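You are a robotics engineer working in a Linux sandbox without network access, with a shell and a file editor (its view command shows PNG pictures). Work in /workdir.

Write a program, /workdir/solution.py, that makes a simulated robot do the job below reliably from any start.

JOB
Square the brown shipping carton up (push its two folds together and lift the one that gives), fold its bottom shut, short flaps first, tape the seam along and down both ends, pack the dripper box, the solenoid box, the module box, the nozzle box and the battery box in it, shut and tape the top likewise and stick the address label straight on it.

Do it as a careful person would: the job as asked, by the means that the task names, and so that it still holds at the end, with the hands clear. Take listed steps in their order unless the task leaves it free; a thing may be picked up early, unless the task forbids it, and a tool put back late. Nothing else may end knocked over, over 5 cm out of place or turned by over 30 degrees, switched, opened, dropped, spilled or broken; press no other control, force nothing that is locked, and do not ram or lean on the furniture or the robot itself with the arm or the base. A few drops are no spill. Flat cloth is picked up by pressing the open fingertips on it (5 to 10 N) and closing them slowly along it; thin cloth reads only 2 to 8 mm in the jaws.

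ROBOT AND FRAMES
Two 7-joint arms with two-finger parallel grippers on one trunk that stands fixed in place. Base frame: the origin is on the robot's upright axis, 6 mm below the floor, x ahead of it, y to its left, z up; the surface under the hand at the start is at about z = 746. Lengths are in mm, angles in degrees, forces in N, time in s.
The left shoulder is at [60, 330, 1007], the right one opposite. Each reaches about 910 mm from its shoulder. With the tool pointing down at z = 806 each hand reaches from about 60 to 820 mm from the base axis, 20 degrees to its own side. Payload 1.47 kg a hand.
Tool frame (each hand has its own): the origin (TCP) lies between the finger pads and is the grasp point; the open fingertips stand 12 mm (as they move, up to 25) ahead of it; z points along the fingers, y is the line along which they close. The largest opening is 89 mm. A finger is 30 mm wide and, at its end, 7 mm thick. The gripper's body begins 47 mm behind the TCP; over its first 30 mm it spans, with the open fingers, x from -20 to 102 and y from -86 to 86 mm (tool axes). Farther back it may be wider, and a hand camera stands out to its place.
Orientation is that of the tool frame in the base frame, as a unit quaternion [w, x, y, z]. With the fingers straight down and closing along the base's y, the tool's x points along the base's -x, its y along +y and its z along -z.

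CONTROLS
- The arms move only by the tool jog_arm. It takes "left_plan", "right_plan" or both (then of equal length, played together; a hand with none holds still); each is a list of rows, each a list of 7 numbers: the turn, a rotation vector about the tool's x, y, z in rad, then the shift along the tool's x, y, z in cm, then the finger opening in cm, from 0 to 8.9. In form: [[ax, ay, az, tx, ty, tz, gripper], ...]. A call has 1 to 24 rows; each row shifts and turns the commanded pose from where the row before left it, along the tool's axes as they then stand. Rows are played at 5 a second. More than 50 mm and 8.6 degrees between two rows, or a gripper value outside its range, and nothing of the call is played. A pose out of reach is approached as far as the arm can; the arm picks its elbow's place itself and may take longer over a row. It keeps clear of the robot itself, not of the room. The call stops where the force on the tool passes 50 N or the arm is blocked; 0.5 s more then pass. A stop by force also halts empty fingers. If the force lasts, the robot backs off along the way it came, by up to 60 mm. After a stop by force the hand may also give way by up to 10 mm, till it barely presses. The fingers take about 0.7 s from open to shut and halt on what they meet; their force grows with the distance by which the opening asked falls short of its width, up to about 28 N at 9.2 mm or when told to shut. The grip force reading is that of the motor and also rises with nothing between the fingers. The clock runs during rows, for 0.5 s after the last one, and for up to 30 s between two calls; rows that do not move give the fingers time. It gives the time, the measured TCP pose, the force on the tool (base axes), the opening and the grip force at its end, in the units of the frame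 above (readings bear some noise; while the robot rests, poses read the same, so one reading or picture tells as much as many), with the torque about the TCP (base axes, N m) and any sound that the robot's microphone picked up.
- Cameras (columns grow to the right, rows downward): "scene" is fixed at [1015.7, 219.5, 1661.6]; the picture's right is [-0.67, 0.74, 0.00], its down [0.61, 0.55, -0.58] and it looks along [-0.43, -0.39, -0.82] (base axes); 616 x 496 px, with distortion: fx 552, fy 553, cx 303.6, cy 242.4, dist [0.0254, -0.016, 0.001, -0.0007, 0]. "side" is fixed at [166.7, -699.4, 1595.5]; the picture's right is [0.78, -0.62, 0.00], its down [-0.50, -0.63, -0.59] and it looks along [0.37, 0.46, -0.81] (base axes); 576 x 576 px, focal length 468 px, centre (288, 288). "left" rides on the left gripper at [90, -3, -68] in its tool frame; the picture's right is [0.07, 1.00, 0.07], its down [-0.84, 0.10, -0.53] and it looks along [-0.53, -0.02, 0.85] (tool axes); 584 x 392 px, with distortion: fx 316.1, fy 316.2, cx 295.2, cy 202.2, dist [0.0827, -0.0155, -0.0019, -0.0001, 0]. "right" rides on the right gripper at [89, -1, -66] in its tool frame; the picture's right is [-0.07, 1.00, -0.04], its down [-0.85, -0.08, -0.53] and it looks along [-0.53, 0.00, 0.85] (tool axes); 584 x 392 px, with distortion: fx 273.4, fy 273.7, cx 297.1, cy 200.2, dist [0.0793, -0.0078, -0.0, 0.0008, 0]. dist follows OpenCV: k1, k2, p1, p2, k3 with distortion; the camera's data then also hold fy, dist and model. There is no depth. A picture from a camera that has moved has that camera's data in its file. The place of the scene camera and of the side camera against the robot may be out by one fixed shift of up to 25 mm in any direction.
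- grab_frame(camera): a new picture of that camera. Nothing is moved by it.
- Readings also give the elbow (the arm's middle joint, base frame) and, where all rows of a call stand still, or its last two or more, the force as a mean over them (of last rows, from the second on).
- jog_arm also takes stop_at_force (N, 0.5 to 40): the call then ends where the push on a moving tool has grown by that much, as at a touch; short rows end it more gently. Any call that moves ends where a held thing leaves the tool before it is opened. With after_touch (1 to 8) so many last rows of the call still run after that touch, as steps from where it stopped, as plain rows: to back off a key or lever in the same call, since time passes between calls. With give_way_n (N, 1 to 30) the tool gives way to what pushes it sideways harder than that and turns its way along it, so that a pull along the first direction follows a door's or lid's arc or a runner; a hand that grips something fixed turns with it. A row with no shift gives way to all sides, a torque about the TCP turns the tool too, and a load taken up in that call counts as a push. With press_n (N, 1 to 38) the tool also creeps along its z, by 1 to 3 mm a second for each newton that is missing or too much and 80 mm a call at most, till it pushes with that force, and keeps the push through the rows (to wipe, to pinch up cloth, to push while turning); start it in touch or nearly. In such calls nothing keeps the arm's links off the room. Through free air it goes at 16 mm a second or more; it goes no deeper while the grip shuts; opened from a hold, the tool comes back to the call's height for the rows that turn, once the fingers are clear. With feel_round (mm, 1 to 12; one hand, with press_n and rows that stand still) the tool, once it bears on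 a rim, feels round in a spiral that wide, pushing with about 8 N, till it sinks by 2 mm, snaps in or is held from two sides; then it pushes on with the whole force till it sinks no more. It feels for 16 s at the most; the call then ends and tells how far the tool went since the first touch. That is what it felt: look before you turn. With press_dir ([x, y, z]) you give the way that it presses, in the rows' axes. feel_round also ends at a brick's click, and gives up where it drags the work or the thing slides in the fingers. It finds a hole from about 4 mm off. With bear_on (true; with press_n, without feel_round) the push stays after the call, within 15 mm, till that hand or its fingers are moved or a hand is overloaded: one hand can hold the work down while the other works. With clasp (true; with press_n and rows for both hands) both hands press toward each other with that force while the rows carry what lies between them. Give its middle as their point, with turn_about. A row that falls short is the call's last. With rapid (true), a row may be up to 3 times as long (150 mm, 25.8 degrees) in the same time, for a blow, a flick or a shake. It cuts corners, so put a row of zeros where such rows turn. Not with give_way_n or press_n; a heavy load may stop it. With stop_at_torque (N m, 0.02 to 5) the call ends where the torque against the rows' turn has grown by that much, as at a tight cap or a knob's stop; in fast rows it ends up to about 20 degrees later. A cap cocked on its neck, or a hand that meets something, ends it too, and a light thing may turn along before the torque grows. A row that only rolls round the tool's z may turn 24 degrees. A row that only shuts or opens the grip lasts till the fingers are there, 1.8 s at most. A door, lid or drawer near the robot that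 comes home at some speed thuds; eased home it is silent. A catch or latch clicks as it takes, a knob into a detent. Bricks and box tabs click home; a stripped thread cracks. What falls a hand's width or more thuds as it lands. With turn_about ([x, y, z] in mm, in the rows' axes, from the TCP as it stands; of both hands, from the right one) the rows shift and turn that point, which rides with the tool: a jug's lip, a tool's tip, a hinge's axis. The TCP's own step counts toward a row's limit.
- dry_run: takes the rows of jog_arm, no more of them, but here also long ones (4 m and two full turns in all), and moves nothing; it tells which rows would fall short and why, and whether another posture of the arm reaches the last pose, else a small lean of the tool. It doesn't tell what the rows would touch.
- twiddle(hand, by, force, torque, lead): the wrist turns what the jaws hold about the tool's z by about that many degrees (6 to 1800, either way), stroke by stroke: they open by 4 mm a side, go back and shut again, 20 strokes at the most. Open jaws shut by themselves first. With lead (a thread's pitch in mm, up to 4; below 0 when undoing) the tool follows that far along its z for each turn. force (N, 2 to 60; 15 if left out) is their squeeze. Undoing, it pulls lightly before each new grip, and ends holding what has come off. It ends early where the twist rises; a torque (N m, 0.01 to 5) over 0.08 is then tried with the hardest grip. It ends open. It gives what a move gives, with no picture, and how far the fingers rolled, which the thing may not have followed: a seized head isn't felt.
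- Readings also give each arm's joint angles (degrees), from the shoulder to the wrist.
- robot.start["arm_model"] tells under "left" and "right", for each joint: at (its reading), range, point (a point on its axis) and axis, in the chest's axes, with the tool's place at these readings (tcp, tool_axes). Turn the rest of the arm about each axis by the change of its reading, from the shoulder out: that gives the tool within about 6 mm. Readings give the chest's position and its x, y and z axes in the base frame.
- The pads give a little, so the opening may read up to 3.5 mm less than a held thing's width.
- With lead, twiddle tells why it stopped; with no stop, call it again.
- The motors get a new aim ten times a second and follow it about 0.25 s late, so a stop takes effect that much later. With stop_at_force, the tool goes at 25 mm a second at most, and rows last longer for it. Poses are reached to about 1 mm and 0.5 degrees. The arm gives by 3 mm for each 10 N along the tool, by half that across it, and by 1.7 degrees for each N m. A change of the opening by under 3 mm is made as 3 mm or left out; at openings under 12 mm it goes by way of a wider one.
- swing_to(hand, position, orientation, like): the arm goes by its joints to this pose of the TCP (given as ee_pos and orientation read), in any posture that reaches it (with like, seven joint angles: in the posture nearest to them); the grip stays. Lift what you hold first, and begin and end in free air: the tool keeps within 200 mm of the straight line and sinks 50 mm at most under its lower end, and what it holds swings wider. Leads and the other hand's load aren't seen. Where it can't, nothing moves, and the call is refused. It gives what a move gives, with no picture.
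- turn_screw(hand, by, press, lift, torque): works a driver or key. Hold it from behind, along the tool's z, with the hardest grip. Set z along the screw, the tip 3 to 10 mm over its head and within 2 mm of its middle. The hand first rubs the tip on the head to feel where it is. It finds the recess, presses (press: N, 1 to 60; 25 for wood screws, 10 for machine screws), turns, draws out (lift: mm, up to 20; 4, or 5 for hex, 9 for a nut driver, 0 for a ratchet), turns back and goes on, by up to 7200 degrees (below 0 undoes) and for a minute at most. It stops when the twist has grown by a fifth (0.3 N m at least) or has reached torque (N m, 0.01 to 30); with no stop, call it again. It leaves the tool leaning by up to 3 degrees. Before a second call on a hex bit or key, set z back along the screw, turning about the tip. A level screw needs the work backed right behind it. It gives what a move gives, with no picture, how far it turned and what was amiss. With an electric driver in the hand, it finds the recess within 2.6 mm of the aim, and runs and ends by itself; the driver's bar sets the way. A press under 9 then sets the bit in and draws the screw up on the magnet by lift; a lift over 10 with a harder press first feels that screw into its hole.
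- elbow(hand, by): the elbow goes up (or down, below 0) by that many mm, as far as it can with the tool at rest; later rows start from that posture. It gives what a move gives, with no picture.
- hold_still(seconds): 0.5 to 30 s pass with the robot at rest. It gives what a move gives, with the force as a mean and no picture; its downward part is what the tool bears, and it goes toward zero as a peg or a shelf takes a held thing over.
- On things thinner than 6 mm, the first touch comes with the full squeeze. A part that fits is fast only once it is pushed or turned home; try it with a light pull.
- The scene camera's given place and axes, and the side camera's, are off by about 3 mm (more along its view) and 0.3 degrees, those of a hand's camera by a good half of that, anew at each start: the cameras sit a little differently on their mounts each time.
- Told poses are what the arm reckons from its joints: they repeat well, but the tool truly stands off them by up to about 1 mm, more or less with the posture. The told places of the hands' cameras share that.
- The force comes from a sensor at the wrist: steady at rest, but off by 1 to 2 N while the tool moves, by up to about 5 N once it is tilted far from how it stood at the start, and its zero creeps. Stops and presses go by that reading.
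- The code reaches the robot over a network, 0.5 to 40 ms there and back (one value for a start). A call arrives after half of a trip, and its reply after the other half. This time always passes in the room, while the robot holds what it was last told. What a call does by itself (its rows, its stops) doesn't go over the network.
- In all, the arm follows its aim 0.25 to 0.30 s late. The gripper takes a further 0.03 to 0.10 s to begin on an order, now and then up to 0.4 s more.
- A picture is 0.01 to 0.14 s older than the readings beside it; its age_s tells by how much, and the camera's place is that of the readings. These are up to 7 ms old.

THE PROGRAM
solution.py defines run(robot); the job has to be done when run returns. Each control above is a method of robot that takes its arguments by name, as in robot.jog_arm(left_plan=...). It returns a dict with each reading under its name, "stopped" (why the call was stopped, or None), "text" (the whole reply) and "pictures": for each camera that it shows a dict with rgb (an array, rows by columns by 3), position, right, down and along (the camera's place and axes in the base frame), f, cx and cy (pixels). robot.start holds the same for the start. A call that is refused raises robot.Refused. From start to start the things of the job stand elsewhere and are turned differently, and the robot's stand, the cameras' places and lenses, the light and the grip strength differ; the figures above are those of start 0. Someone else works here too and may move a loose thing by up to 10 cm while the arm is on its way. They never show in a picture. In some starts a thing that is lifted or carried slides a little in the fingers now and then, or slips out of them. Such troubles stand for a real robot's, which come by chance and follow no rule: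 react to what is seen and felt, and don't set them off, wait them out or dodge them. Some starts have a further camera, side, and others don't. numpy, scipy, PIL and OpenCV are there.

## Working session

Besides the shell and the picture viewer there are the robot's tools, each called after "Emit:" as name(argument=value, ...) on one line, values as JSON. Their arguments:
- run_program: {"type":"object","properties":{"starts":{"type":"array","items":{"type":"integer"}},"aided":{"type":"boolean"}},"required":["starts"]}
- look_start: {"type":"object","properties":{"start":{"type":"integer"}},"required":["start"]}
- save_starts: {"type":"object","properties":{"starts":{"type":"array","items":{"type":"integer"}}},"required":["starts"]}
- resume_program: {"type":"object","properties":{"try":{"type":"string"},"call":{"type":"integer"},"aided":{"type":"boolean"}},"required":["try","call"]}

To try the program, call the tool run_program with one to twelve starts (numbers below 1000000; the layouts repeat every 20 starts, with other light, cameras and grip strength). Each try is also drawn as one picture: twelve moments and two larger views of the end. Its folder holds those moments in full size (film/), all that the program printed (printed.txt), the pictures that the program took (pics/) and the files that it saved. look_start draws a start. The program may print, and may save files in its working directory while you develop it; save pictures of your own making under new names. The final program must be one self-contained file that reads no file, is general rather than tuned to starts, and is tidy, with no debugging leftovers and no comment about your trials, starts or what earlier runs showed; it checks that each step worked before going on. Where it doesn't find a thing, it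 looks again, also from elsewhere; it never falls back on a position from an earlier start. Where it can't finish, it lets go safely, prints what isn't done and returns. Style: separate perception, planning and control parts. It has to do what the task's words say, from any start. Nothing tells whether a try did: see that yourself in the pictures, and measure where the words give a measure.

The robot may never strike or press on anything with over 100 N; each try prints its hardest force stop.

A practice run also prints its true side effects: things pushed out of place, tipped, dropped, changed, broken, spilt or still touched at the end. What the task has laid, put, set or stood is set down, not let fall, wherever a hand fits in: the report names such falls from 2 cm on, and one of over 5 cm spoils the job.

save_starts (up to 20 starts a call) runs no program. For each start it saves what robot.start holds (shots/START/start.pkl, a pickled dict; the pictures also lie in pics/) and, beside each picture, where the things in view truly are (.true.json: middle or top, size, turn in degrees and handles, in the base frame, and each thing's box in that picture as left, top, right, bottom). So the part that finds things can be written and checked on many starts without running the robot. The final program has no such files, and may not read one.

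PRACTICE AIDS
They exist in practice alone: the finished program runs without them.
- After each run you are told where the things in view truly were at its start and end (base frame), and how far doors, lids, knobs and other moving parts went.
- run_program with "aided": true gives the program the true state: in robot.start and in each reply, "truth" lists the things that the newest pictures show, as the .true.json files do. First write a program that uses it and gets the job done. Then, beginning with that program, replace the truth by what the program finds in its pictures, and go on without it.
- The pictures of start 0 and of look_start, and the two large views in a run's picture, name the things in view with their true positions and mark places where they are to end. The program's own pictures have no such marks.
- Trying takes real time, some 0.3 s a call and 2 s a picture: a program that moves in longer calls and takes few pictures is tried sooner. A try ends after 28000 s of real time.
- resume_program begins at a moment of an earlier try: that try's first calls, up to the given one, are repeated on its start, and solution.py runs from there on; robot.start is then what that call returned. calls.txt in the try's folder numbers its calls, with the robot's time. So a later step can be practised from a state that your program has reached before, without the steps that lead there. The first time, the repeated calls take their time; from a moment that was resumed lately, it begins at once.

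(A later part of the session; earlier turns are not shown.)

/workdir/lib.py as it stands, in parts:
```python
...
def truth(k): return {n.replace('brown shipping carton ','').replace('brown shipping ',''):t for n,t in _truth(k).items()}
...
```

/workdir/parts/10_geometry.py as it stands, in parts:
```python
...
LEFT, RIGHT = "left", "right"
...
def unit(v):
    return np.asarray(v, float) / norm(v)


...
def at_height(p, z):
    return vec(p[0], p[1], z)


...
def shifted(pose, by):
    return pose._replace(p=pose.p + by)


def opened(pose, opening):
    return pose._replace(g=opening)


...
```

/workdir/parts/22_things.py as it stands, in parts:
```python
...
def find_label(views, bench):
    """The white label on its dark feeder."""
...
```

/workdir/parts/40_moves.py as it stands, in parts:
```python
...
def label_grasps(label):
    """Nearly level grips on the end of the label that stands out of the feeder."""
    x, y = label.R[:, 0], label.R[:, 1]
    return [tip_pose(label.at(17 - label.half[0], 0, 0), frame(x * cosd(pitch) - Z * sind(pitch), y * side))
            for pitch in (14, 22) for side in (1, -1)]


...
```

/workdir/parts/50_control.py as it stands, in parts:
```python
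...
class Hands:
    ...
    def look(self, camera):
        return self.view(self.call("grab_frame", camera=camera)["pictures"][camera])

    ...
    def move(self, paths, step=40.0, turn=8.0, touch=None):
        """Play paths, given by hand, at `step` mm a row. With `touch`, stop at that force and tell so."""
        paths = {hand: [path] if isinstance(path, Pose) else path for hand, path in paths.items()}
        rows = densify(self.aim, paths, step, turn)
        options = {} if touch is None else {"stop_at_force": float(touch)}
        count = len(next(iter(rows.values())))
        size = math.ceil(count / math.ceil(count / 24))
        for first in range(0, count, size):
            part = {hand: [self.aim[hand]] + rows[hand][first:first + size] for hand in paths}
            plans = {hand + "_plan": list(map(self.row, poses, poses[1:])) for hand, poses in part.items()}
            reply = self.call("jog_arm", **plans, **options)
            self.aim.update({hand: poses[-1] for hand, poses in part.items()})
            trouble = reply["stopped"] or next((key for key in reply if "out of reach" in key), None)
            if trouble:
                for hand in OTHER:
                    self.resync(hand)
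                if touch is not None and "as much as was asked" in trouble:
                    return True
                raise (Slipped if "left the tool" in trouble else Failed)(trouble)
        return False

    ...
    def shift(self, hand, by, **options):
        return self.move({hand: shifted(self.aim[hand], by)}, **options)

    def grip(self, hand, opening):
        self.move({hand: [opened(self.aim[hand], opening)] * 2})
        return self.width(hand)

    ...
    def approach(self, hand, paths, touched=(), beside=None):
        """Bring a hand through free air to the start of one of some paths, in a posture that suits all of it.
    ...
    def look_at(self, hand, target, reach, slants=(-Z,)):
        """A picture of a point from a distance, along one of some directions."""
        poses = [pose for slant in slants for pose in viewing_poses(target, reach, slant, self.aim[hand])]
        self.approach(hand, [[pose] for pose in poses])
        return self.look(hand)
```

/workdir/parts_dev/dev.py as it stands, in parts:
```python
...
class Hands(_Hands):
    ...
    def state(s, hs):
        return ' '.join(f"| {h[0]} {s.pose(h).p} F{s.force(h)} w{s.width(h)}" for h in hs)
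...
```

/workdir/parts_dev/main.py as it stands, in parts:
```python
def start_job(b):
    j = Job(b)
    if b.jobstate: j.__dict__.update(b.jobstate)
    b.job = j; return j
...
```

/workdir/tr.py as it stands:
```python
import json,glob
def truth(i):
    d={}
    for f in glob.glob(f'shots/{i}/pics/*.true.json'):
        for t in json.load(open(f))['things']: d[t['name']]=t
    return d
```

```bash
cd /workdir && cat parts/60_job.py
```

```text
# ======================================================================================
# THE JOB
# ======================================================================================

NEAR_CARTON = ("carton", "bench")
BENCH_UNDER_SHOULDERS = 267     # a first guess, good to some cm; the height is then felt
WALL_GAP = 70                   # from the bench's left end to the wall


class Job:
    """The steps of the job, and what is known about the things on the bench."""

    def __init__(self, hands):
        self.hands, self.planner, self.obstacles = hands, hands.planner, hands.planner.obstacles
        self.level = self.bench = self.carton = self.label = None
        self.packed, self.unloaded, self.done = {}, {}, []

    def steps(self):
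        return [("survey the bench", self.survey), ("square the carton", self.square),
                ("stand the carton up", self.stand_up), ("fold the bottom shut", partial(self.fold, 120, 3)),
                ("tape the bottom", self.tape), ("turn the carton over", self.turn_over),
                *[(f"pack the {name} box", partial(self.pack, name)) for name in BOX_SIZES],
                ("fold the top shut", partial(self.fold, 104, 9)), ("tape the top", self.tape),
                ("stick the label on", self.stick_label)]

    def things(self, *left_out):
        """The blocks of what stands on the bench."""
        return [block for name, block in self.obstacles.items() if name not in ("bench", "mast", *left_out)]

    def note_carton(self, carton, shut=False):
        height = carton.centre[2] - self.level
        width, top = (STANDING, SIDE + 2) if abs(height - LYING) < 10 else (SIDE + 4, LID if shut else STANDING)
        self.carton = carton
        self.obstacles["carton"] = spanning((-END - 4, END + 4), (-width, width), (-height, top), carton.centre, carton.R)

    # ---- finding things ----

    def note_scene(self, views, level):
        bench = find_bench(views, level)
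        self.level, self.bench, self.label = level, bench, find_label(views, bench)
        gun = find_gun(views, level)
        found = {"carton": find_flat_carton(views, level), "gun": gun, "leaflet": find_leaflet(views, bench),
                 "feeder": self.label and feeder_under(self.label),
                 **{name: find_box(views, name, level, [gun] if gun else []) for name in BOX_SIZES}}
        self.obstacles.update({name: block for name, block in found.items() if block})
        self.obstacles["bench"] = bench._replace(half=bench.half + (10, 300, 0))
        self.obstacles["back"] = spanning((bench.half[0], 3000), (-3000, 3000), (0, 3000), bench.centre, bench.R)
        return [name for name, block in found.items() if not block]

    def feel_level(self, views):
        """The height of the bench, by a touch on a bare spot of it."""
        hands = self.hands
        for spot in free_spots(self.bench, self.things(), vec(500, -100, 0), 45)[:60:4]:
            hand, patch = LEFT if spot[1] > 0 else RIGHT, Block(spot, np.eye(3), vec(30, 30, 0)).points(6)
            if share(views, "wood", patch) < 0.97:
                continue
            poses = [tip_pose(spot, R) for R in upright_turns(hands.aim[hand])]
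            try:
                pose = poses[hands.approach(hand, [[shifted(pose, Z * 120), pose] for pose in poses], ("bench",))]
            except NoWay:
                continue
            hands.move({hand: shifted(pose, Z * 50)})
            touched = hands.move({hand: shifted(pose, -Z * 50)}, step=5, touch=3)
            level = hands.pose(hand).p[2] - tip_reach(0)
            hands.shift(hand, Z * 120)
            if touched:
                return level
        raise Failed("the height of the bench cannot be felt")

    def survey(self):
        hands, level = self.hands, self.planner.arms[LEFT].shoulder[2] - BENCH_UNDER_SHOULDERS
        views = [hands.view(hands.robot.start["pictures"][hand]) for hand in OTHER]
        end = bench_edge(views, level, np.arange(56, 125.), np.arange(250, 1000, 4.))
        self.obstacles.update(wall=spanning((end.distance + WALL_GAP, 3000), (-3000, 3000), (0, 3000), R=rot(Z, end.yaw)),
                              bench=spanning((0, 3000), (-3000, 3000), (0, level + 110)),
                              back=spanning((620, 3000), (-3000, 3000), (0, level + 300)))
        for hand, x, y in ((RIGHT, 510, -530), (RIGHT, 480, -180), (LEFT, 470, 190)):
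            views.append(hands.look_at(hand, vec(x, y, level), 470, [X * 0.15 - Z]))
        self.note_scene(views, level)
        level = self.feel_level(views)
        missing = self.note_scene(views, level)
        for hand, x, y in ((LEFT, 370, 170), (LEFT, 600, 100), (RIGHT, 600, -350), (RIGHT, 400, -600), (LEFT, 480, 320)):
            if missing:
                views.append(hands.look_at(hand, vec(x, y, level), 430, [X * (x - 370) / 600 - Z]))
                missing = self.note_scene(views, level)
        if set(missing) - {"leaflet"}:
            raise Failed("not to be seen: " + ", ".join(missing))

    def taping_room(self, carton, **changes):
        """The margin that holding and taping leave the arms at a place of the carton, and the right arm's bulk."""
        planner = self.planner.supposing({RIGHT: gun_balls(gun_as_held())}, gun=None, carton=carton, **changes)
        return planner.pairing(Flaps(carton).left_path(), TapeRun(carton, gun_as_held()).path(),
                               self.hands.joints(RIGHT), (*NEAR_CARTON, LEFT, RIGHT))

    def work_place(self):
        """Where to stand the carton, so that both arms can do all that is to come."""
        touched, rated = (*NEAR_CARTON, *BOX_SIZES), []
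        for carton in standing_places(self.bench, self.things("carton"))[:14]:
            margin = 18
            for paths in work_paths(carton, self.level):
                margin = min(margin, self.planner.margin(paths, (*touched, "gun"))) if margin > 0 else 0
            if margin > 0:
                margin = min(margin, self.planner.safest(tipping_variants(self.carton, carton, self.level, 90), NEAR_CARTON)[0])
            rated.append((margin, carton))
            if margin >= 14:
                break
        margin, carton = max(rated, key=score_of, default=(0, None))
        if margin <= 0:
            raise Failed("there is no place where both arms can work on the carton")
        return carton

    # ---- erecting and turning the carton ----

    def square(self):
        hands, flat, slide = self.hands, self.obstacles["carton"], 130
        flips = [{LEFT: left, RIGHT: right} for left in (1, -1) for right in (1, -1)]
        stages = self.planner.safest((squaring_stages(flat, slide, flip) for flip in flips), list(self.obstacles))[1]
        hands.approach_both(whole(stages), list(self.obstacles))
        if hands.play(*stages[:2]):
            raise Failed("a finger has met something beside the fold")
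        hands.play(*stages[2:-1])
        hands.wait(14)
        hands.play(stages[-1])
        self.note_carton(carton_at(flat.at(slide + 30 + END - flat.half[0], 0, 0), self.level + LYING, flat.yaw))
        self.locate_carton(LEFT, "tube")

    def tip(self, goal, turn):
        hands, u = self.hands, self.carton.R[:, 0]
        stages = self.planner.safest(tipping_variants(self.carton, goal, self.level, turn), NEAR_CARTON)[1]
        reach, squeeze, carry, land, release, leave = stages
        hands.approach_both(whole(stages), NEAR_CARTON)
        hands.play(reach)
        unloaded = hands.force(RIGHT) - hands.force(LEFT)
        hands.play(squeeze)
        if (hands.force(RIGHT) - hands.force(LEFT) - unloaded) @ u < 8:
            raise Failed("the hands have no hold of the carton")
        hands.play(carry, land)
        hands.move({hand: shifted(hands.aim[hand], goal.R[:, 0] * OUTWARD[hand] * 6) for hand in OTHER}, step=3)
        hands.play(release, leave)
        self.note_carton(goal)

    def stand_up(self):
        self.tip(self.work_place(), 90)
        self.locate_carton(RIGHT, "open")

    def turn_over(self):
        lying, upright = (carton_at(self.carton.centre, self.level + height, self.carton.yaw) for height in (LYING, UPRIGHT))
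        turn = max((-90, 90), key=lambda turn: min(
            18, *(self.planner.safest(tipping_variants(start, goal, self.level, turn), NEAR_CARTON)[0]
                  for start, goal in ((self.carton, lying), (lying, upright)))))
        self.tip(lying, turn)
        self.tip(upright, turn)
        self.locate_carton(LEFT, "open")
        self.hands.park(RIGHT)

    # ---- shutting and taping ----

    def lead_flaps(self, paths):
        """From above, bear down on the edges of flaps and lead them along paths, given by hand."""
        hands = self.hands
        self.unloaded.update({hand: hands.force(hand) for hand in paths})
        hands.move({hand: path[1] for hand, path in paths.items()}, step=8)
        for hand in paths:
            hands.bear(hand, -Z, 12, self.unloaded[hand], 7)
        hands.move({hand: [shifted(pose, hands.aim[hand].p - path[1].p) for pose in path[2:6]] + path[6:]
                    for hand, path in paths.items()}, step=9)

    def fold(self, crease_angle, crease_time):
        """Fold the upper flaps shut. The left hand is left holding them."""
        hands, flaps, touched = self.hands, Flaps(self.carton), (*NEAR_CARTON, LEFT, RIGHT)
        short = {hand: flaps.short(hand, crease_angle) for hand in OTHER}
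        hands.approach_both(short, NEAR_CARTON)
        self.lead_flaps(short)
        hands.wait(crease_time)
        hands.move({hand: flaps.off_short(hand, crease_angle) for hand in OTHER})

        hands.approach(LEFT, [flaps.left_path()], touched, self.taping_room(self.carton)[1])
        over, high, low, down = (flaps.across_short(above) for above in (135, 60, 15, -7))
        hands.approach(RIGHT, [[over, down, over] + flaps.near()], touched, hands.bulk(LEFT, flaps.far()))
        hands.move({RIGHT: shifted(down, Z * 65)})
        hands.move({RIGHT: down}, step=10)
        self.lead_flaps({LEFT: flaps.far()[:-3]})
        hands.move({RIGHT: [low, high, over]}, step=25)
        hands.move({LEFT: flaps.far()[-3:]}, step=9)
        hands.bear(LEFT, -Z, 12, self.unloaded[LEFT], 12)

        hands.move({RIGHT: flaps.near()[0]})
        self.lead_flaps({RIGHT: flaps.near()})
        hands.bear(RIGHT, -Z, 10, self.unloaded[RIGHT], 8)
        hands.move({LEFT: flaps.to_seam()}, step=15)
        hands.bear(LEFT, -Z, 13, self.unloaded[LEFT], 12)
        hands.shift(RIGHT, Z * 70 + flaps.u * 40)
        self.note_carton(self.carton, shut=True)
        self.locate_carton(RIGHT, "shut")

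    def take_gun(self):
        """Pick the gun up; returns the grasp, and the gun as it lay."""
        hands = self.hands
        gun = self.locate_gun()
        grasps = gun_grasps(gun)
        grasp = grasps[hands.approach(RIGHT, [[shifted(pose, Z * 110), pose] for pose in grasps], ("gun", "bench"))]
        hands.move({RIGHT: shifted(grasp, Z * 40)})
        if hands.move({RIGHT: grasp}, step=10, touch=8):
            raise Failed("the fingers have come down on the tape gun")
        if not 12 < hands.grip(RIGHT, 0) < 32:
            raise Failed("the fingers have missed the tape gun")
        del self.obstacles["gun"]
        hands.shift(RIGHT, Z * 12, step=3)
        hands.shift(RIGHT, Z * 100, step=25)
        return opened(grasp, 0), gun

    def return_gun(self, grasp, gun):
        hands = self.hands
        hands.approach(RIGHT, [[shifted(grasp, Z * 110), grasp]], ("bench",))
        hands.move({RIGHT: shifted(grasp, Z * 25)}, step=20)
        hands.move({RIGHT: shifted(grasp, -Z * 6)}, step=5, touch=7)
        hands.grip(RIGHT, 60)
        self.planner.loads[RIGHT], self.obstacles["gun"] = None, gun
        hands.shift(RIGHT, Z * 110)

    def tape(self):
        hands, flaps = self.hands, Flaps(self.carton)
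        grasp, gun = self.take_gun()
        held = gun_as_held()
        self.planner.loads[RIGHT] = gun_balls(held)
        hands.approach(RIGHT, [TapeRun(self.carton, held).path()], (*NEAR_CARTON, LEFT), hands.bulk(LEFT, [flaps.on_corner(0)]))
        way = TapeRun(self.carton, self.gun_in_hand(held))
        hands.bear(LEFT, -Z, 14, self.unloaded[LEFT], 12)

        hands.move({RIGHT: way.lead_in()}, step=25)
        unloaded = hands.force(RIGHT)
        hands.bear(RIGHT, way.ahead, 4.5, unloaded, 25)
        hands.move({RIGHT: way.climb(way.place(hands.aim[RIGHT])[0])}, step=6)
        hands.bear(RIGHT, -Z, 7, unloaded, 10)
        top = way.place(hands.aim[RIGHT])[1]
        hands.move({RIGHT: way.first_half(top)}, step=8)

        hands.move({LEFT: flaps.to_corner()}, step=18)
        hands.bear(LEFT, -Z, 14, self.unloaded[LEFT], 14)
        hands.move({RIGHT: way.second_half(top)}, step=7)
        hands.bear(RIGHT, -way.ahead, 4.5, hands.force(RIGHT), 22)
        hands.move({RIGHT: way.descent(way.place(hands.aim[RIGHT])[0])}, step=6)
        hands.move({RIGHT: way.cut()}, step=20)
        hands.move({LEFT: flaps.on_corner(90)})
        self.return_gun(grasp, gun)
        self.locate_carton(LEFT, "taped")

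    # ---- packing ----

    def lift_box(self, name, grasp):
        """From above a box, grip it and lift it; returns the box in the tool's frame."""
        hands, box = self.hands, self.obstacles[name]
        hands.move({LEFT: shifted(grasp, Z * 45)})
        if hands.move({LEFT: grasp}, step=10, touch=6):
            raise Failed(f"the fingers have come down on something at the {name} box")
        held = box.relative_to(grasp)
        if abs(hands.grip(LEFT, 0) + 2 - 2 * np.abs(held.R[1]) @ held.half) > 6:
            raise Failed(f"the fingers have missed the {name} box")
        del self.obstacles[name]
        self.planner.loads[LEFT] = np.array([[*held.at(side * held.half[0] / 2, 0, 0), 34] for side in (-1, 1)])
        hands.shift(LEFT, Z * 10, step=5)
        hands.shift(LEFT, Z * 100, step=30)
        return held

    def set_box_down(self, pose):
        """Lower the held box to a pose, till it stands, and let go of it."""
        hands = self.hands
        hands.move({LEFT: opened(shifted(pose, Z * 50), 0)}, step=30)
        stood = hands.move({LEFT: opened(shifted(pose, -Z * 10), 0)}, step=10, touch=3)
        if not stood or hands.pose(LEFT).p[2] > pose.p[2] + 8:
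            raise Failed("the box does not come to stand where it should")
        hands.grip(LEFT, pose.g)
        self.planner.loads[LEFT] = None

    def pack(self, name):
        hands, packing = self.hands, Packing(self.carton, self.packed)
        box = self.locate_box(name)
        grasps = box_grasps(box, self.things(name), (25, 12, 0, -10) if name == "dripper" else (0, -10))
        grasp = grasps[hands.approach(LEFT, [[shifted(pose, Z * 110), pose] for pose in grasps], list(self.obstacles))]
        held = self.lift_box(name, grasp)
        pose = packing.setting_pose(name, held, 2 * box.half[1] + 7)
        push = packing.pushing_path(name, held.carried_by(pose)) or []
        hands.approach(LEFT, [[opened(packing.overhead(pose), 0), pose] + push], NEAR_CARTON)
        self.set_box_down(pose)
        hands.shift(LEFT, Z * 42, step=20)
        if push:
            hands.move({LEFT: [opened(hands.aim[LEFT], 0), push[0]]}, step=20)
            if hands.move({LEFT: push[1]}, step=10, touch=5):
                raise Failed(f"there is no room to push the {name} box")
            hands.move({LEFT: push[2:]}, step=10)
        hands.move({LEFT: packing.overhead(hands.aim[LEFT])})
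        self.packed[name] = Block(self.carton.at(*packing.target(name, box.half)), self.carton.R, box.half)
        self.check_packed()

    # ---- labelling ----

    def stick_label(self):
        raise Failed("not written")
```

```bash
cd /workdir && cat parts_dev/dev.py parts_dev/main.py parts_dev/aided.py parts_dev/mockjob.py; cat mock.py lib.py mkscenes.py
```

```text
import pickle, glob, time, os, sys, traceback
np.set_printoptions(precision=1, suppress=True, linewidth=200)
_Hands = Hands; MOCK = 'mock' in sys.argv[0]
def _short(n): return n.replace('brown shipping carton ', '').replace('brown shipping ', '')
def _enc(o):
    if isinstance(o, tuple) and hasattr(o, '_fields'): return ('__nt', type(o).__name__, [_enc(x) for x in o])
    if isinstance(o, dict): return {k: _enc(v) for k, v in o.items()}
    if isinstance(o, list): return [_enc(v) for v in o]
    if isinstance(o, tuple): return tuple(_enc(v) for v in o)
    if type(o).__name__ in globals() and hasattr(o, '__dict__') and not isinstance(o, type): return ('__ob', type(o).__name__, _enc(o.__dict__))
    return o
def _dec(o):
    if isinstance(o, tuple) and len(o) == 3 and isinstance(o[0], str) and o[0] == '__nt': return globals()[o[1]](*[_dec(x) for x in o[2]])
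    if isinstance(o, tuple) and len(o) == 3 and isinstance(o[0], str) and o[0] == '__ob':
        x = object.__new__(globals()[o[1]]); x.__dict__.update(_dec(o[2])); return x
    if isinstance(o, dict): return {k: _dec(v) for k, v in o.items()}
    if isinstance(o, list): return [_dec(v) for v in o]
    if isinstance(o, tuple): return tuple(_dec(v) for v in o)
    return o
def _who():
    f = sys._getframe(2); last = ''
    while f and type(f.f_locals.get('self', f.f_locals.get('s'))).__name__ != 'Job': last = f.f_code.co_name; f = f.f_back
    return f'{f.f_code.co_name}.{last}' if f else last
class Hands(_Hands):
    verbose = False
    def __init__(s, robot):
        s.T = {}; s.n = 0; s.S = {}; s.seen = []; s.t0 = time.time(); s.robot = robot; s.reading = robot.start; s.job = None; s.jobstate = None
        s.trace = open('trace.txt', 'w'); s.stf = open('st2.pkl', 'wb')
        if robot.start.get('clock', 1) == 0 and 'arm_model' in robot.start:
            _Hands.__init__(s, robot); s.start0 = {k: robot.start[k] for k in ('arm_model', 'chest position')}
        else:
            name, n = RESUME; rec = None
            while rec is None:
                f = open(f'/workdir/runs/{name}/st2.pkl', 'rb'); parent = pickle.load(f)
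                try:
                    while True:
                        x = pickle.load(f)
                        if x[0] == n: rec = x[1]
                except EOFError: pass
                if rec is None: name = parent[0]
            s.n = n; s.aim, s.T, s.S, s.start0, ob, lo, s.reading, s.jobstate = _dec(rec)
            s.planner = MotionPlanner(s.start0); s.planner.obstacles = ob; s.planner.loads = lo
        pickle.dump(RESUME, s.stf)
        s.note(robot.start)
    def save(s):
        js = None if s.job is None else {k: v for k, v in s.job.__dict__.items() if k not in ('hands', 'planner', 'obstacles', 'views')}
        pickle.dump((s.n, _enc((s.aim, s.T, s.S, s.start0, s.planner.obstacles, s.planner.loads, {k: v for k, v in s.reading.items() if k not in ('pictures', 'truth', 'text', 'arm_model')}, js))), s.stf); s.stf.flush()
    def note(s, r):
        for t in r.get('truth', []): s.T[_short(t['name'])] = t
        s.seen = [_short(t['name']) for t in r.get('truth', [])]
    def call(s, control, **a):
        s.save()
        try: r = _Hands.call(s, control, **a)
        except s.robot.Refused as e:
            s.n += 1; print(f'#{s.n} REFUSED', control, str(e)[:200]); raise
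        s.n += 1; s.note(r)
        if control == 'grab_frame':
            tag = [f.name for f in traceback.extract_stack() if f.filename.endswith('solution.py')]
            if not MOCK: pickle.dump((r['pictures'][a['camera']], _enc({h: s.pose(h) for h in OTHER}), r.get('truth'), np.packbits(s.view(r['pictures'][a['camera']]).free > .5), tag), open(f"p{s.n:04d}_{a['camera']}.pkl", 'wb'))
            print(f'#{s.n} pic', a['camera'], file=s.trace, flush=True)
        elif 'left_ee_pos' in r:
            extra = {k: v for k, v in r.items() if not (k.startswith(('left_', 'right_', 'chest', 'stopped in')) or 'joints allow' in k or 'so far' in k or k in ('text', 'clock', 'truth', 'pictures', 'arm_model')) and v is not None}
            if 'as much as was asked' in str(extra.get('stopped')): extra['stopped'] = 'touch'
            hs = [h for h in OTHER if h + '_plan' in a or a.get('hand') == h]
            print(f"#{s.n} t{r['clock']:.0f} {control[:5]} {_who()}", s.state(hs), extra or '', file=s.trace, flush=True)
            if extra and extra != {'stopped': 'touch'} and control != 'hold_still' and not all('mean' in k for k in extra): print(f'#{s.n}', str(extra)[:250])
            if control == 'swing_to':
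                e = np.abs(s.joints(a['hand']) - a['like']).max()
                if e > 4: print(f'#{s.n} swing posture off by {e:.0f}')
        return r
    def state(s, hs):
        return ' '.join(f"| {h[0]} {s.pose(h).p} F{s.force(h)} w{s.width(h)}" for h in hs)
    def say(s, tag, *hs): print(f'#{s.n} {tag}', s.state(hs))
    def ct(s, tag='', only=''):
        c = s.T.get('carton', {})
        print(f'#{s.n} {tag}  carton', c.get('centre'), c.get('yaw'), c.get('tilt'), ' '.join(f"{''.join(w[0] for w in n.split())}={s.T[n]['now']:.0f}" for n in sorted(s.seen) if 'now' in s.T[n] and (abs(s.T[n]['now']) > 1.5) and n not in ('back wall',)))
    def cframe(s):
        s.look('scene'); s.look('side')
        l, r, f = [vec(*s.T[n]['centre']) for n in ('left wall', 'right wall', 'carton')]
        c = (l + r) / 2; u = unit(r - l); n = unit(c - f - u * ((c - f) @ u)); s.ct()
        return c, u, n
def run(robot):
    b = Hands(robot)
    try: main(b)
    except Exception: print('EXC', ' > '.join(f'{f.name}:{f.lineno}' for f in traceback.extract_tb(sys.exc_info()[2])[2:]), repr(sys.exc_info()[1])[:300])
    b.save(); print(f'#{b.n} end, real {time.time() - b.t0:.0f}s cpu {time.process_time():.0f}s')
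def handgap(b):
    (c,r),(d,s)=b.bulk(LEFT),b.bulk(RIGHT)
    return round((np.linalg.norm(c[0][:,None]-d[0],axis=-1)-r[:,None]-s).min())
def why(P,hand,path,touched=(),other=None,top=2):
    arm=P.arms[hand]; st=arm.postures(path[0],np.zeros(7)); rows=P.rows(path)
    if not len(st): print('why: first pose unreachable',path[0].p); return
    sc,tr=P.rate(hand,st,rows,other,touched)
    for i in np.argsort(-sc)[:top]:
        q=tr[i]; c,r=arm.balls(q,rows[-1].g,P.loads[hand]); o={}
        for n,bl in P.obstacles.items():
            k=7 if n in touched else None; g=bl.distance(c[:,:k])-r[:k]
            if g.min()<15: o[n]=(round(g.min()),)+tuple(int(x) for x in np.unravel_index(g.argmin(),g.shape))
        if other is not None:
            g=np.linalg.norm(c[:,:,None,None]-other[0],axis=-1)-r[:,None,None]-other[1]
            if OTHER[hand] in touched: g[:,7:,:,7:]=999
            o['other']=(round(g.min()),)+tuple(int(x) for x in np.unravel_index(g.argmin(),g.shape))
        sl=np.minimum(q-arm.limits[:,0],arm.limits[:,1]-q); err=np.linalg.norm(arm.forward(q)[0]-[x.p for x in rows],axis=1)
        print('why',hand,round(sc[i]),q[0].round(),'self',round(arm.self_clearance(c,r).min()),o,'slack',round(sl.min()),'J',sl.min(0).argmin()+1,'jump',round(np.abs(np.diff(q,axis=0)).max(initial=0)),'bend',round(q[:,3].min()),'lost',int((err>3).argmax()),'/',len(rows))
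_ap=_Hands.approach
def _approach(s,hand,paths,touched=(),beside=None):
    try: return _ap(s,hand,paths,touched,beside)
    except NoWay as e:
        print(f'#{s.n} NOWAY',hand,sys._getframe(1).f_code.co_name,sys._getframe(2).f_code.co_name,len(paths),'now',s.joints(hand).round(),s.planner.clearance(hand,s.joints(hand),s.width(hand),s.bulk(OTHER[hand])).round())
        if paths: why(s.planner,hand,paths[0],touched,beside or s.bulk(OTHER[hand]),1)
        raise
Hands.approach=_approach
_ab=_Hands.approach_both
def _approach_both(s,paths,touched=()):
    try: return _ab(s,paths,touched)
    except NoWay:
        for h in paths: why(s.planner,h,paths[h],touched,None,1)
        raise
Hands.approach_both=_approach_both
def start_job(b):
    j = Job(b)
    if b.jobstate: j.__dict__.update(b.jobstate)
    b.job = j; return j
def main(b):
    j = start_job(b)
    for name, step in j.steps():
        if name in j.done: continue
        step(); j.done.append(name); print(f"== #{b.n} t{b.reading['clock']:.0f} cpu{time.process_time():.0f} {name}")
        if UNTIL and UNTIL in name: break
_Job = Job
class Job(_Job):
    def tb(s, n, half=None):
        t = s.hands.T[n]; return Block(vec(*t['centre']), rot(Z, t['yaw']), vec(*t['size']) / 2 if half is None else half)
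    def locate_carton(s, hand, state):
        b = s.hands; top = s.obstacles['carton'].at(0, 0, s.obstacles['carton'].half[2])
        out = s.carton.R[:, 0] * OUTWARD[hand]
        b.look_at(hand, top, 300, [X * .15 - out * .25 - Z, X * .3 - out * .4 - Z]); b.ct(state)
        if MOCK: return
        f = vec(*b.T['carton']['centre']); yaw = s.carton.yaw + wrap(b.T['carton']['yaw'] - s.carton.yaw, 180)
        if state != 'tube': n = heading(yaw + 90); f = f + n * 91 * np.sign((s.carton.centre - f) @ n)
        c = carton_at(f, s.carton.centre[2], yaw); print('   off', (c.centre - s.carton.centre) @ c.R, round(yaw - s.carton.yaw, 1), 'carton' in b.seen, 'z', f[2] - s.level)
        s.note_carton(c, state in ('shut', 'taped'))
    def truegun(s):
        g = s.tb('red tape gun', GUN_HALF); return g._replace(R=g.R @ rot(X, 180))
    def locate_gun(s):
        s.hands.look_at(RIGHT, s.obstacles['gun'].centre, 340, [X * .2 - Z]); s.obstacles['gun'] = s.truegun(); return s.obstacles['gun']
    def gun_in_hand(s, held):
        b = s.hands; b.look(RIGHT); g = held.carried_by(b.pose(RIGHT)); print('gun in hand off', (vec(*b.T['red tape gun']['centre']) - g.centre) @ g.R, 'red tape gun' in b.seen); return held
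    def locate_box(s, name):
        p = s.obstacles[name].centre; d = unit(at_height(p - s.planner.arms[LEFT].shoulder, 0))
        s.hands.look_at(LEFT, p, 320, [-Z, d * .4 - Z]); s.obstacles[name] = s.tb(name + ' box'); return s.obstacles[name]
    def check_packed(s):
        b = s.hands; s.locate_carton(LEFT, 'open')
        for n in s.packed: print('  ', n, (vec(*b.T[n + ' box']['centre']) - s.packed[n].centre) @ s.carton.R, round(wrap(b.T[n + ' box']['yaw'] - s.carton.yaw, 180)), end='')
        print()
import json
_AJob = Job
class Job(_AJob):
    def survey(s):
        k = int(sys.argv[1]); ob, s.level, s.bench, s.label = _dec(pickle.load(open(f'/workdir/scenes/{k}.pkl', 'rb'))); s.obstacles.update(ob)
        for hand, x, y in ((RIGHT, 510, -530), (RIGHT, 480, -180), (LEFT, 470, 190)): s.hands.look_at(hand, vec(x, y, s.level), 470, [X * 0.15 - Z])
    def work_place(s):
        c = _AJob.work_place(s); print('place', c.centre, round(c.yaw)); return c
    def truegun(s): return s.obstacles['gun']
    def tb(s, n, half=None): return s.obstacles[n.split()[0]]
    def gun_in_hand(s, held): return held
    def check_packed(s): s.locate_carton(LEFT, 'open')
Hands.ct = lambda *a: None
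Hands.bear = lambda *a: None
_g = Hands.grip
def _grip(s, hand, opening):
    _g(s, hand, opening); L = sys._getframe(1).f_locals
    return 2 * np.abs(L['held'].R[1]) @ L['held'].half if 'held' in L else 20
Hands.grip = _grip
def _force(s, hand):
    L = sys._getframe(1).f_locals
    return L['u'] * OUTWARD[hand] * 10 if 'squeeze' in L and 'unloaded' in L else np.zeros(3)
Hands.force = _force
"""Kinematic mock of the robot: python3 mock.py [start] -- runs solution.py without physics."""
import sys, os, pickle, runpy, json, glob, numpy as np
os.makedirs('/tmp/mock', exist_ok=True)
G = runpy.run_path('/workdir/solution.py'); G = G['run'].__globals__
Rotation = G['Rotation']; G['MOCK'] = True
class Refused(Exception): pass
class Robot:
    Refused = Refused; mock = 1
    def __init__(s, k):
        s.s0 = pickle.load(open(f'/workdir/shots/{k}/start.pkl', 'rb')); s.start = dict(s.s0)
        name, n = G['RESUME']; s.t = 0
        if name:
            rec = None
            while rec is None:
                f = open(f'/workdir/runs/{name}/st2.pkl', 'rb'); parent = pickle.load(f)
                try:
                    while True:
                        x = pickle.load(f)
                        if x[0] == n: rec = x[1]
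                except EOFError: pass
                name = parent[0]
            s.start = dict(rec[6]); s.t = s.start['clock']
        else:
            s.start['truth'] = [t for f in glob.glob(f'/workdir/shots/{k}/pics/*.true.json') for t in (lambda j: j if isinstance(j, list) else j['things'])(json.load(open(f)))]
        s.arms = G['MotionPlanner'](s.s0).arms
        s.q = {h: np.array(s.start[h + '_joint angles'], float) for h in s.arms}
        s.g = {h: s.start[h + '_width'] for h in s.arms}
        s.cmd = {}
        for h in s.arms:
            w, x, y, z = s.start[h + '_orientation']; s.cmd[h] = (np.array(s.start[h + '_ee_pos'], float), Rotation.from_quat([x, y, z, w]).as_matrix())
    def reply(s, **k):
        r = dict(clock=s.t, stopped=None)
        for h in s.arms:
            x, y, z, w = Rotation.from_matrix(s.cmd[h][1]).as_quat()
            r.update({h + '_ee_pos': s.cmd[h][0].tolist(), h + '_orientation': [w, x, y, z], h + '_wrist_force': [0, 0, 0], h + '_torque': [0, 0, 0], h + '_width': s.g[h], h + '_grip_force': 0, h + '_joint angles': s.q[h].tolist()})
        r.update(k); return r
    def jog_arm(s, **a):
        out = {}
        for h in s.arms:
            rows = a.get(h + '_plan', []); assert len(rows) <= 24
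            for row in rows:
                assert np.linalg.norm(row[:3]) < .1501 and np.linalg.norm(row[3:6]) < 5.001 and 0 <= row[6] <= 8.9, row
                p, R = s.cmd[h]; s.cmd[h] = (p + R @ row[3:6] * 10, R @ Rotation.from_rotvec(row[:3]).as_matrix()); s.g[h] = row[6] * 10
                q, ok = s.arms[h].converge(s.q[h][None], G['Pose'](*s.cmd[h], 0), 8); s.q[h] = q[0]
                if not ok[0]: out = {h + ' hand out of reach': 1}; break
        s.t += .5 + .2 * max(len(a.get(h + '_plan', [])) for h in s.arms)
        if 'stop_at_force' in a and sys._getframe(4).f_code.co_name in ('set_box_down', 'feel_level'): out['stopped'] = 'as much as was asked'
        return s.reply(**out)
    def swing_to(s, hand, position, orientation, like):
        w, x, y, z = orientation; s.cmd[hand] = (np.array(position), Rotation.from_quat([x, y, z, w]).as_matrix()); s.q[hand] = np.array(like); s.t += 3
        return s.reply()
    def hold_still(s, seconds): s.t += seconds; return s.reply()
    def grab_frame(s, camera): return {'pictures': {camera: s.s0['pictures'][camera]}}
r = Robot(int(sys.argv[1]) if len(sys.argv) > 1 else 36)
os.chdir('/tmp/mock'); G['run'](r)
import glob, pickle
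exec(''.join(open(f).read() for f in sorted(glob.glob('/workdir/parts/*.py'))))
np.set_printoptions(precision=1, suppress=True, linewidth=200)
def start(k): return pickle.load(open(f'/workdir/shots/{k}/start.pkl','rb'))
from PIL import Image
def pic(run,n,cam): 
    x=pickle.load(open(glob.glob(f'/workdir/runs/{run:03d}_*/p{n:04d}_{cam}.pkl')[0],'rb')); return View(x[0]),x[1],x[2]
def ortho(v,O,a,b,ra,rb,res=.25,grid=20):
    A=np.arange(*ra,res); B=np.arange(*rb,res)
    im=v.sample(O+A[None,:,None]*a+B[:,None,None]*b,v.rgb).copy()
    if grid:
        o=im.copy()
        for x in range(math.ceil(ra[0]/grid)*grid,int(ra[1]),grid): k=int((x-ra[0])/res); cv2.line(o,(k,0),(k,len(B)),(0,255,255),1); cv2.putText(im,str(x),(k+2,12),0,.4,(255,255,0)); cv2.putText(o,str(x),(k+2,12),0,.4,(255,255,0))
        for x in range(math.ceil(rb[0]/grid)*grid,int(rb[1]),grid): k=int((x-rb[0])/res); cv2.line(o,(0,k),(len(A),k),(0,255,255),1); cv2.putText(im,str(x),(2,k-2),0,.4,(255,255,0)); cv2.putText(o,str(x),(2,k-2),0,.4,(255,255,0))
        im=(im*.7+o*.3).astype(np.uint8)
    return im
def show(ims,cols=3,name='a'):
    h=max(i.shape[0] for i in ims); w=max(i.shape[1] for i in ims); cols=min(cols,len(ims)); rows=-(-len(ims)//cols); W=np.zeros((h*rows,w*cols,3),np.uint8)
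    for k,i in enumerate(ims): W[k//cols*h:k//cols*h+i.shape[0],k%cols*w:k%cols*w+i.shape[1]]=i if i.ndim==3 else i[...,None]
    Image.fromarray(W).save(f'/workdir/v/{name}.png')
def pics(d,tag=None):
    o=[]
    for f in sorted(glob.glob(f'/workdir/runs/{d}/p[0-9]*.pkl')):
        x=pickle.load(open(f,'rb'))
        if tag and tag not in x[4]: continue
        v=View(x[0]); v.free=np.unpackbits(x[3])[:v.free.size].reshape(v.free.shape).astype(np.float32); v.truth={t['name'].replace('brown shipping carton ','').replace('brown shipping ',''):t for t in x[2] or []}; v.poses={h:Pose(*p[2]) for h,p in x[1].items()}; v.file=f; v.tag=x[4]; o.append(v)
    return o
from types import SimpleNamespace as NS
from tr import truth as _truth
def truth(k): return {n.replace('brown shipping carton ','').replace('brown shipping ',''):t for n,t in _truth(k).items()}
def sviews(k):
    s=start(k); h=Hands(NS(start=s)); return [h.view(s['pictures'][c]) for c in OTHER]
def tblock(t): return Block(vec(*t['centre']),rot(Z,t['yaw']),vec(*t['size'])/2)
from lib import *
import sys,os
RESUME=None; exec(open('parts_dev/dev.py').read().split('class Hands')[0]); os.makedirs('scenes',exist_ok=True)
for d in sorted(glob.glob('runs/'+sys.argv[1])):
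    k=int(d.split('start')[1]); pv=pics(d[5:],'survey'); vs=sviews(k)+pv; T=truth(k); zt=T['dripper box']['foot_top_z'][0]
    j=Job(Hands(NS(start=start(k)))); m=j.note_scene(vs,zt); e=bench_edge(vs,zt,np.arange(56,125.),np.arange(250,1000,4.))
    j.obstacles['wall']=spanning((e.distance+WALL_GAP,3000),(-3000,3000),(0,3000),R=rot(Z,e.yaw))
    for n in BOX_SIZES: j.obstacles[n]=tblock(T[n+' box'])
    print(k,m,j.obstacles['leaflet'].centre,round(j.obstacles['leaflet'].yaw),end='; '); pickle.dump(_enc((j.obstacles,j.level,j.bench,j.label)),open(f'scenes/{k}.pkl','wb'))
```

```bash
cd /workdir && python3 - <<'E'
import re
p='parts/50_control.py'; s=open(p).read()
s=s.replace('''next((key for key in reply if "out of reach" in key), None)''','''next((key for key in reply if "out of reach" in key or "leant on" in key), None)''')
open(p,'w').write(s)
E
grep -h "leant" runs/*/printed.txt | head -2 | cut -c1-300
python3 - <<'E'
from lib import *
T=truth(2)
for n,t in T.items():
    if 'label' in n or 'feeder' in n: print(t)
E
cat > parts_dev/x8.py <<'E'
def main(b):
    j = start_job(b); L = j.label; print('label', L.centre, L.yaw, 'carton', j.carton.centre, j.carton.yaw)
    def lt(tag): print('#', b.n, tag, {k: v for n, t in b.T.items() if 'address' in n for k, v in t.items() if k in ('centre', 'yaw', 'tilt', 'size', 'foot_top_z')}, b.state([LEFT]))
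    d = unit(at_height(L.centre - j.planner.arms[LEFT].shoulder, 0))
    v = b.look_at(LEFT, L.centre, 280, [-Z, d * .4 - Z, d * .7 - Z]); L = find_label([v], j.bench); print('label', L.centre, L.yaw); lt('seen')
    j.label = L
    gs = [opened(g, 30) for g in label_grasps(L)]
    g = gs[b.approach(LEFT, [[shifted(g, -L.R[:, 0] * 45 + Z * 60), shifted(g, -L.R[:, 0] * 45), g] for g in gs], ('feeder', 'bench'))]
    b.move({LEFT: shifted(g, -L.R[:, 0] * 45)}); b.look(LEFT)
    b.move({LEFT: g}, step=10); b.look(LEFT); lt('at')
    b.grip(LEFT, 0); b.look(LEFT); lt('gripped')
    b.shift(LEFT, -L.R[:, 0] * 10 + Z * 10, step=3); lt('p1')
    b.shift(LEFT, -L.R[:, 0] * 20 + Z * 20, step=5); lt('p2'); b.look(LEFT)
    b.shift(LEFT, -L.R[:, 0] * 20 + Z * 60, step=10); lt('p3'); b.look(LEFT); b.look('scene'); lt('p4')
E
./b "aided x8" 036_start2 336
```

```text
#40 pre | l [520.3 296.8 917.8] e[0. 0. 0.] a0 F[0.4 0.5 0. ] w59.9 | r [478.7 -94.  892. ] e[0. 0. 0.] a0 F[ 0.4  0.7 -0.4] w59.9 {'stopped': 'stopped in row 14 (left hand): the arm was blocked (forearm on something outside); the commanded pose is now the measured one', 'the left forearm leant on s
#41  | l [519.8 293.  902.6] e[0. 0. 0.] a0 F[0.3 0.3 0.3] w59.9 | r [479.  -88.3 882.1] e[0. 0. 0.] a0 F[ 0.3  0.4 -0.5] w59.9 {'stopped': 'stopped in row 3 (left hand): the arm was blocked (forearm on something outside); the commanded pose is now the measured one', 'the left forearm leant on som
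{'name': 'address label', 'centre': [687.0, 145.0, 806.0], 'size': [91.0, 114.0, 0.0], 'yaw': -102.0, 'tilt': 0, 'foot_top_z': [805.0, 806.0], 'box': [276, 268, 346, 325]}
{'name': 'label feeder', 'centre': [712.0, 140.0, 768.0], 'size': [120.0, 118.0, 75.0], 'yaw': -102.0, 'tilt': 0, 'foot_top_z': [730.0, 805.0], 'box': [265, 251, 349, 335]}
```

Emit:
resume_program(try="036_start2", call=336, aided=true)

```text
start 2: the program ran to its end; ended at 639 s after 20 calls; force stops 0; side effects: pk module broken; pk label is still touched; picture: runs/042_start2/film.png
truly, at the start (base frame, mm): brown shipping carton middle [443.0, -189.0, 732.0], turned -88.0 degrees; dripper box middle [364.0, 100.0, 750.0], turned -92.0 degrees; brown shipping carton inside top [403.0, -190.0, 824.0], turned -88.0 degrees; solenoid box middle [390.0, 282.0, 752.0], turned 84.0 degrees; module box middle [434.0, 75.0, 747.0], turned 68.0 degrees; nozzle box middle [558.0, 97.0, 745.0], turned -40.0 degrees; battery box middle [467.0, 176.0, 741.0], turned 158.0 degrees; address label middle [687.0, 145.0, 806.0], turned -102.0 degrees; brown shipping carton left bottom flap middle [354.0, -172.0, 739.0], turned to 0.0 degrees (shut 90.0, open 0.0); brown shipping carton left wall middle [442.0, -169.0, 739.0], turned to 2.0 degrees (shut 90.0, open 0.0); brown shipping carton front bottom flap middle [351.0, -193.0, 732.0], turned to 0.0 degrees (shut 90.0, open 0.0); label feeder middle [712.0, 140.0, 768.0], turned -102.0 degrees; brown shipping carton left top flap middle [529.0, -165.0, 739.0], turned to 0.0 degrees (shut 90.0, open 0.0); brown shipping carton front top flap middle [534.0, -185.0, 732.0], turned to 0.0 degrees (shut 90.0, open 0.0); brown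 shipping carton back bottom flap middle [359.0, -372.0, 742.0], turned to 0.0 degrees (shut 90.0, open 0.0); brown shipping carton back wall middle [450.0, -369.0, 742.0], turned to 178.0 degrees (shut 90.0, open 0.0)
truly, at the end (base frame, mm): brown shipping carton middle [574.0, -150.0, 778.0], turned -81.0 degrees; address label middle [634.0, 157.0, 875.0], turned -102.0 degrees; red tape gun middle [585.0, -555.0, 759.0], turned 23.0 degrees; label feeder middle [712.0, 140.0, 768.0], turned -102.0 degrees; brown shipping carton left top flap middle [473.0, -101.0, 820.0], turned to 90.0 degrees (shut 90.0, open 0.0); brown shipping carton right wall middle [501.0, -276.0, 778.0], turned to 89.5 degrees (shut 90.0, open 0.0); brown shipping carton front top flap middle [529.0, -158.0, 823.0], turned to 90.2 degrees (shut 90.0, open 0.0); brown shipping carton right top flap middle [494.0, -231.0, 820.0], turned to 90.0 degrees (shut 90.0, open 0.0); brown shipping carton back top flap middle [438.0, -174.0, 823.0], turned to 90.2 degrees (shut 90.0, open 0.0); brown shipping carton back wall middle [393.0, -182.0, 778.0], turned to 90.5 degrees (shut 90.0, open 0.0)
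truly, parts that move: brown shipping carton left bottom flap turns from 90 (shut) to 0 (open) degrees: 0 at the start, 0 to 0 on the way, 0 at the end; brown shipping carton left wall turns from 90 (shut) to 0 (open) degrees: 2 at the start, 2 to 89.5 on the way, 89.5 at the end; brown shipping carton front bottom flap turns from 90 (shut) to 0 (open) degrees: 0 at the start, 0 to 0 on the way, 0 at the end; brown shipping carton left top flap turns from 90 (shut) to 0 (open) degrees: 0 at the start, 0 to 90 on the way, 90 at the end; brown shipping carton front top flap turns from 90 (shut) to 0 (open) degrees: 0 at the start, 0 to 90.2 on the way, 90.2 at the end; brown shipping carton back bottom flap turns from 90 (shut) to 0 (open) degrees: 0 at the start, 0 to 0 on the way, 0 at the end; brown shipping carton back wall turns from 90 (shut) to 0 (open) degrees: 178 at the start, 90.5 to 178 on the way, 90.5 at the end; brown shipping carton back top flap turns from 90 (shut) to 0 (open) degrees: 90.2 at the start, 90.2 to 90.2 on the way, 90.2 at the end
label [685.2 144.2 805.5] -11.750643984097632 carton [ 484.1 -164.2  779.1] -81.0
label [687.1 144.1 805.5] -11.697950562090266
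# 339 seen {'centre': [687.0, 145.0, 806.0], 'size': [91.0, 114.0, 0.0], 'yaw': -102.0, 'tilt': 0, 'foot_top_z': [805.0, 806.0]} | l [685.4 199.3 987.8] F[-0.7 -0.3  0. ] w88.9
# 348 at {'centre': [687.0, 145.0, 806.0], 'size': [91.0, 114.0, 0.0], 'yaw': -102.0, 'tilt': 0, 'foot_top_z': [805.0, 806.0]} | l [624.3 157.8 812. ] F[-3.9 -2.7  1.2] w30.4
# 350 gripped {'centre': [687.0, 145.0, 810.0], 'size': [91.0, 114.0, 0.0], 'yaw': -102.0, 'tilt': 0, 'foot_top_z': [805.0, 814.0]} | l [624.7 156.8 816.4] F[-6.2 -2.1  7.8] w0.4
# 351 p1 {'centre': [677.0, 148.0, 812.0], 'size': [91.0, 114.0, 0.0], 'yaw': -102.0, 'tilt': 6, 'foot_top_z': [805.0, 820.0]} | l [614.5 159.4 821.6] F[-3.4 -2.5  1. ] w0.4
# 352 p2 {'centre': [656.0, 152.0, 823.0], 'size': [91.0, 114.0, 0.0], 'yaw': -102.0, 'tilt': 20, 'foot_top_z': [805.0, 840.0]} | l [595.7 163.3 841.7] F[-3.8 -2.2  1.2] w0.4
# 354 p3 {'centre': [634.0, 157.0, 875.0], 'size': [91.0, 114.0, 0.0], 'yaw': -102.0, 'tilt': 29, 'foot_top_z': [850.0, 900.0]} | l [576.4 167.6 902. ] F[-3.9 -2.5  1.3] w0.4
# 356 p4 {'centre': [634.0, 157.0, 875.0], 'size': [91.0, 114.0, 0.0], 'yaw': -102.0, 'tilt': 30, 'foot_top_z': [850.0, 900.0]} | l [576.4 167.6 902. ] F[-3.9 -2.5  1.3] w0.4
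#356 end, real 27s cpu 1s
```

```bash
cd /workdir && ./m 3 0.8 . 6; tail -22 runs/042_start2/trace.txt | cut -c1-150
```

```text
#337 t621 jog_a _run_module_as_main | l [684.2 199.6 986.9] F[-0.7 -0.3  0.5] w88.9 
#338 t621 jog_a _run_module_as_main | l [685.4 199.3 987.8] F[-0.7 -0.3  0. ] w88.9 
#339 pic left
#340 t623 swing _run_module_as_main | l [669.4 266.8 890.4] F[-0.6 -0.4  0.1] w88.9 
#341 t625 swing _run_module_as_main | l [684.3 287.3 909.1] F[-3.5 -1.8  0.5] w88.9 
#342 t627 swing _run_module_as_main | l [668.7 230.8 920.2] F[-4.5 -2.8  1.2] w88.9 
#343 t628 swing _run_module_as_main | l [580.6 166.1 871.2] F[-3.5 -2.4  1.5] w88.9 
#344 t629 jog_a _run_module_as_main | l [580.3 166.1 871.6] F[-3.9 -2.6  1.5] w30.4 
#345 t630 jog_a _run_module_as_main | l [579.9 166.3 811.8] F[-3.8 -2.5  1.5] w30.4 
#346 pic left
#347 t632 jog_a _run_module_as_main | l [624.3 157.8 812. ] F[-3.9 -2.7  1.2] w30.4 
#348 pic left
#349 t634 jog_a _run_module_as_main | l [624.7 156.8 816.4] F[-6.2 -2.1  7.8] w0.4 
#350 pic left
#351 t635 jog_a _run_module_as_main | l [614.5 159.4 821.6] F[-3.4 -2.5  1. ] w0.4 
#352 t637 jog_a _run_module_as_main | l [595.7 163.3 841.7] F[-3.8 -2.2  1.2] w0.4 
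#353 pic left
#354 t639 jog_a _run_module_as_main | l [576.4 167.6 902. ] F[-3.9 -2.5  1.3] w0.4 
#355 pic left
#356 pic scene
```

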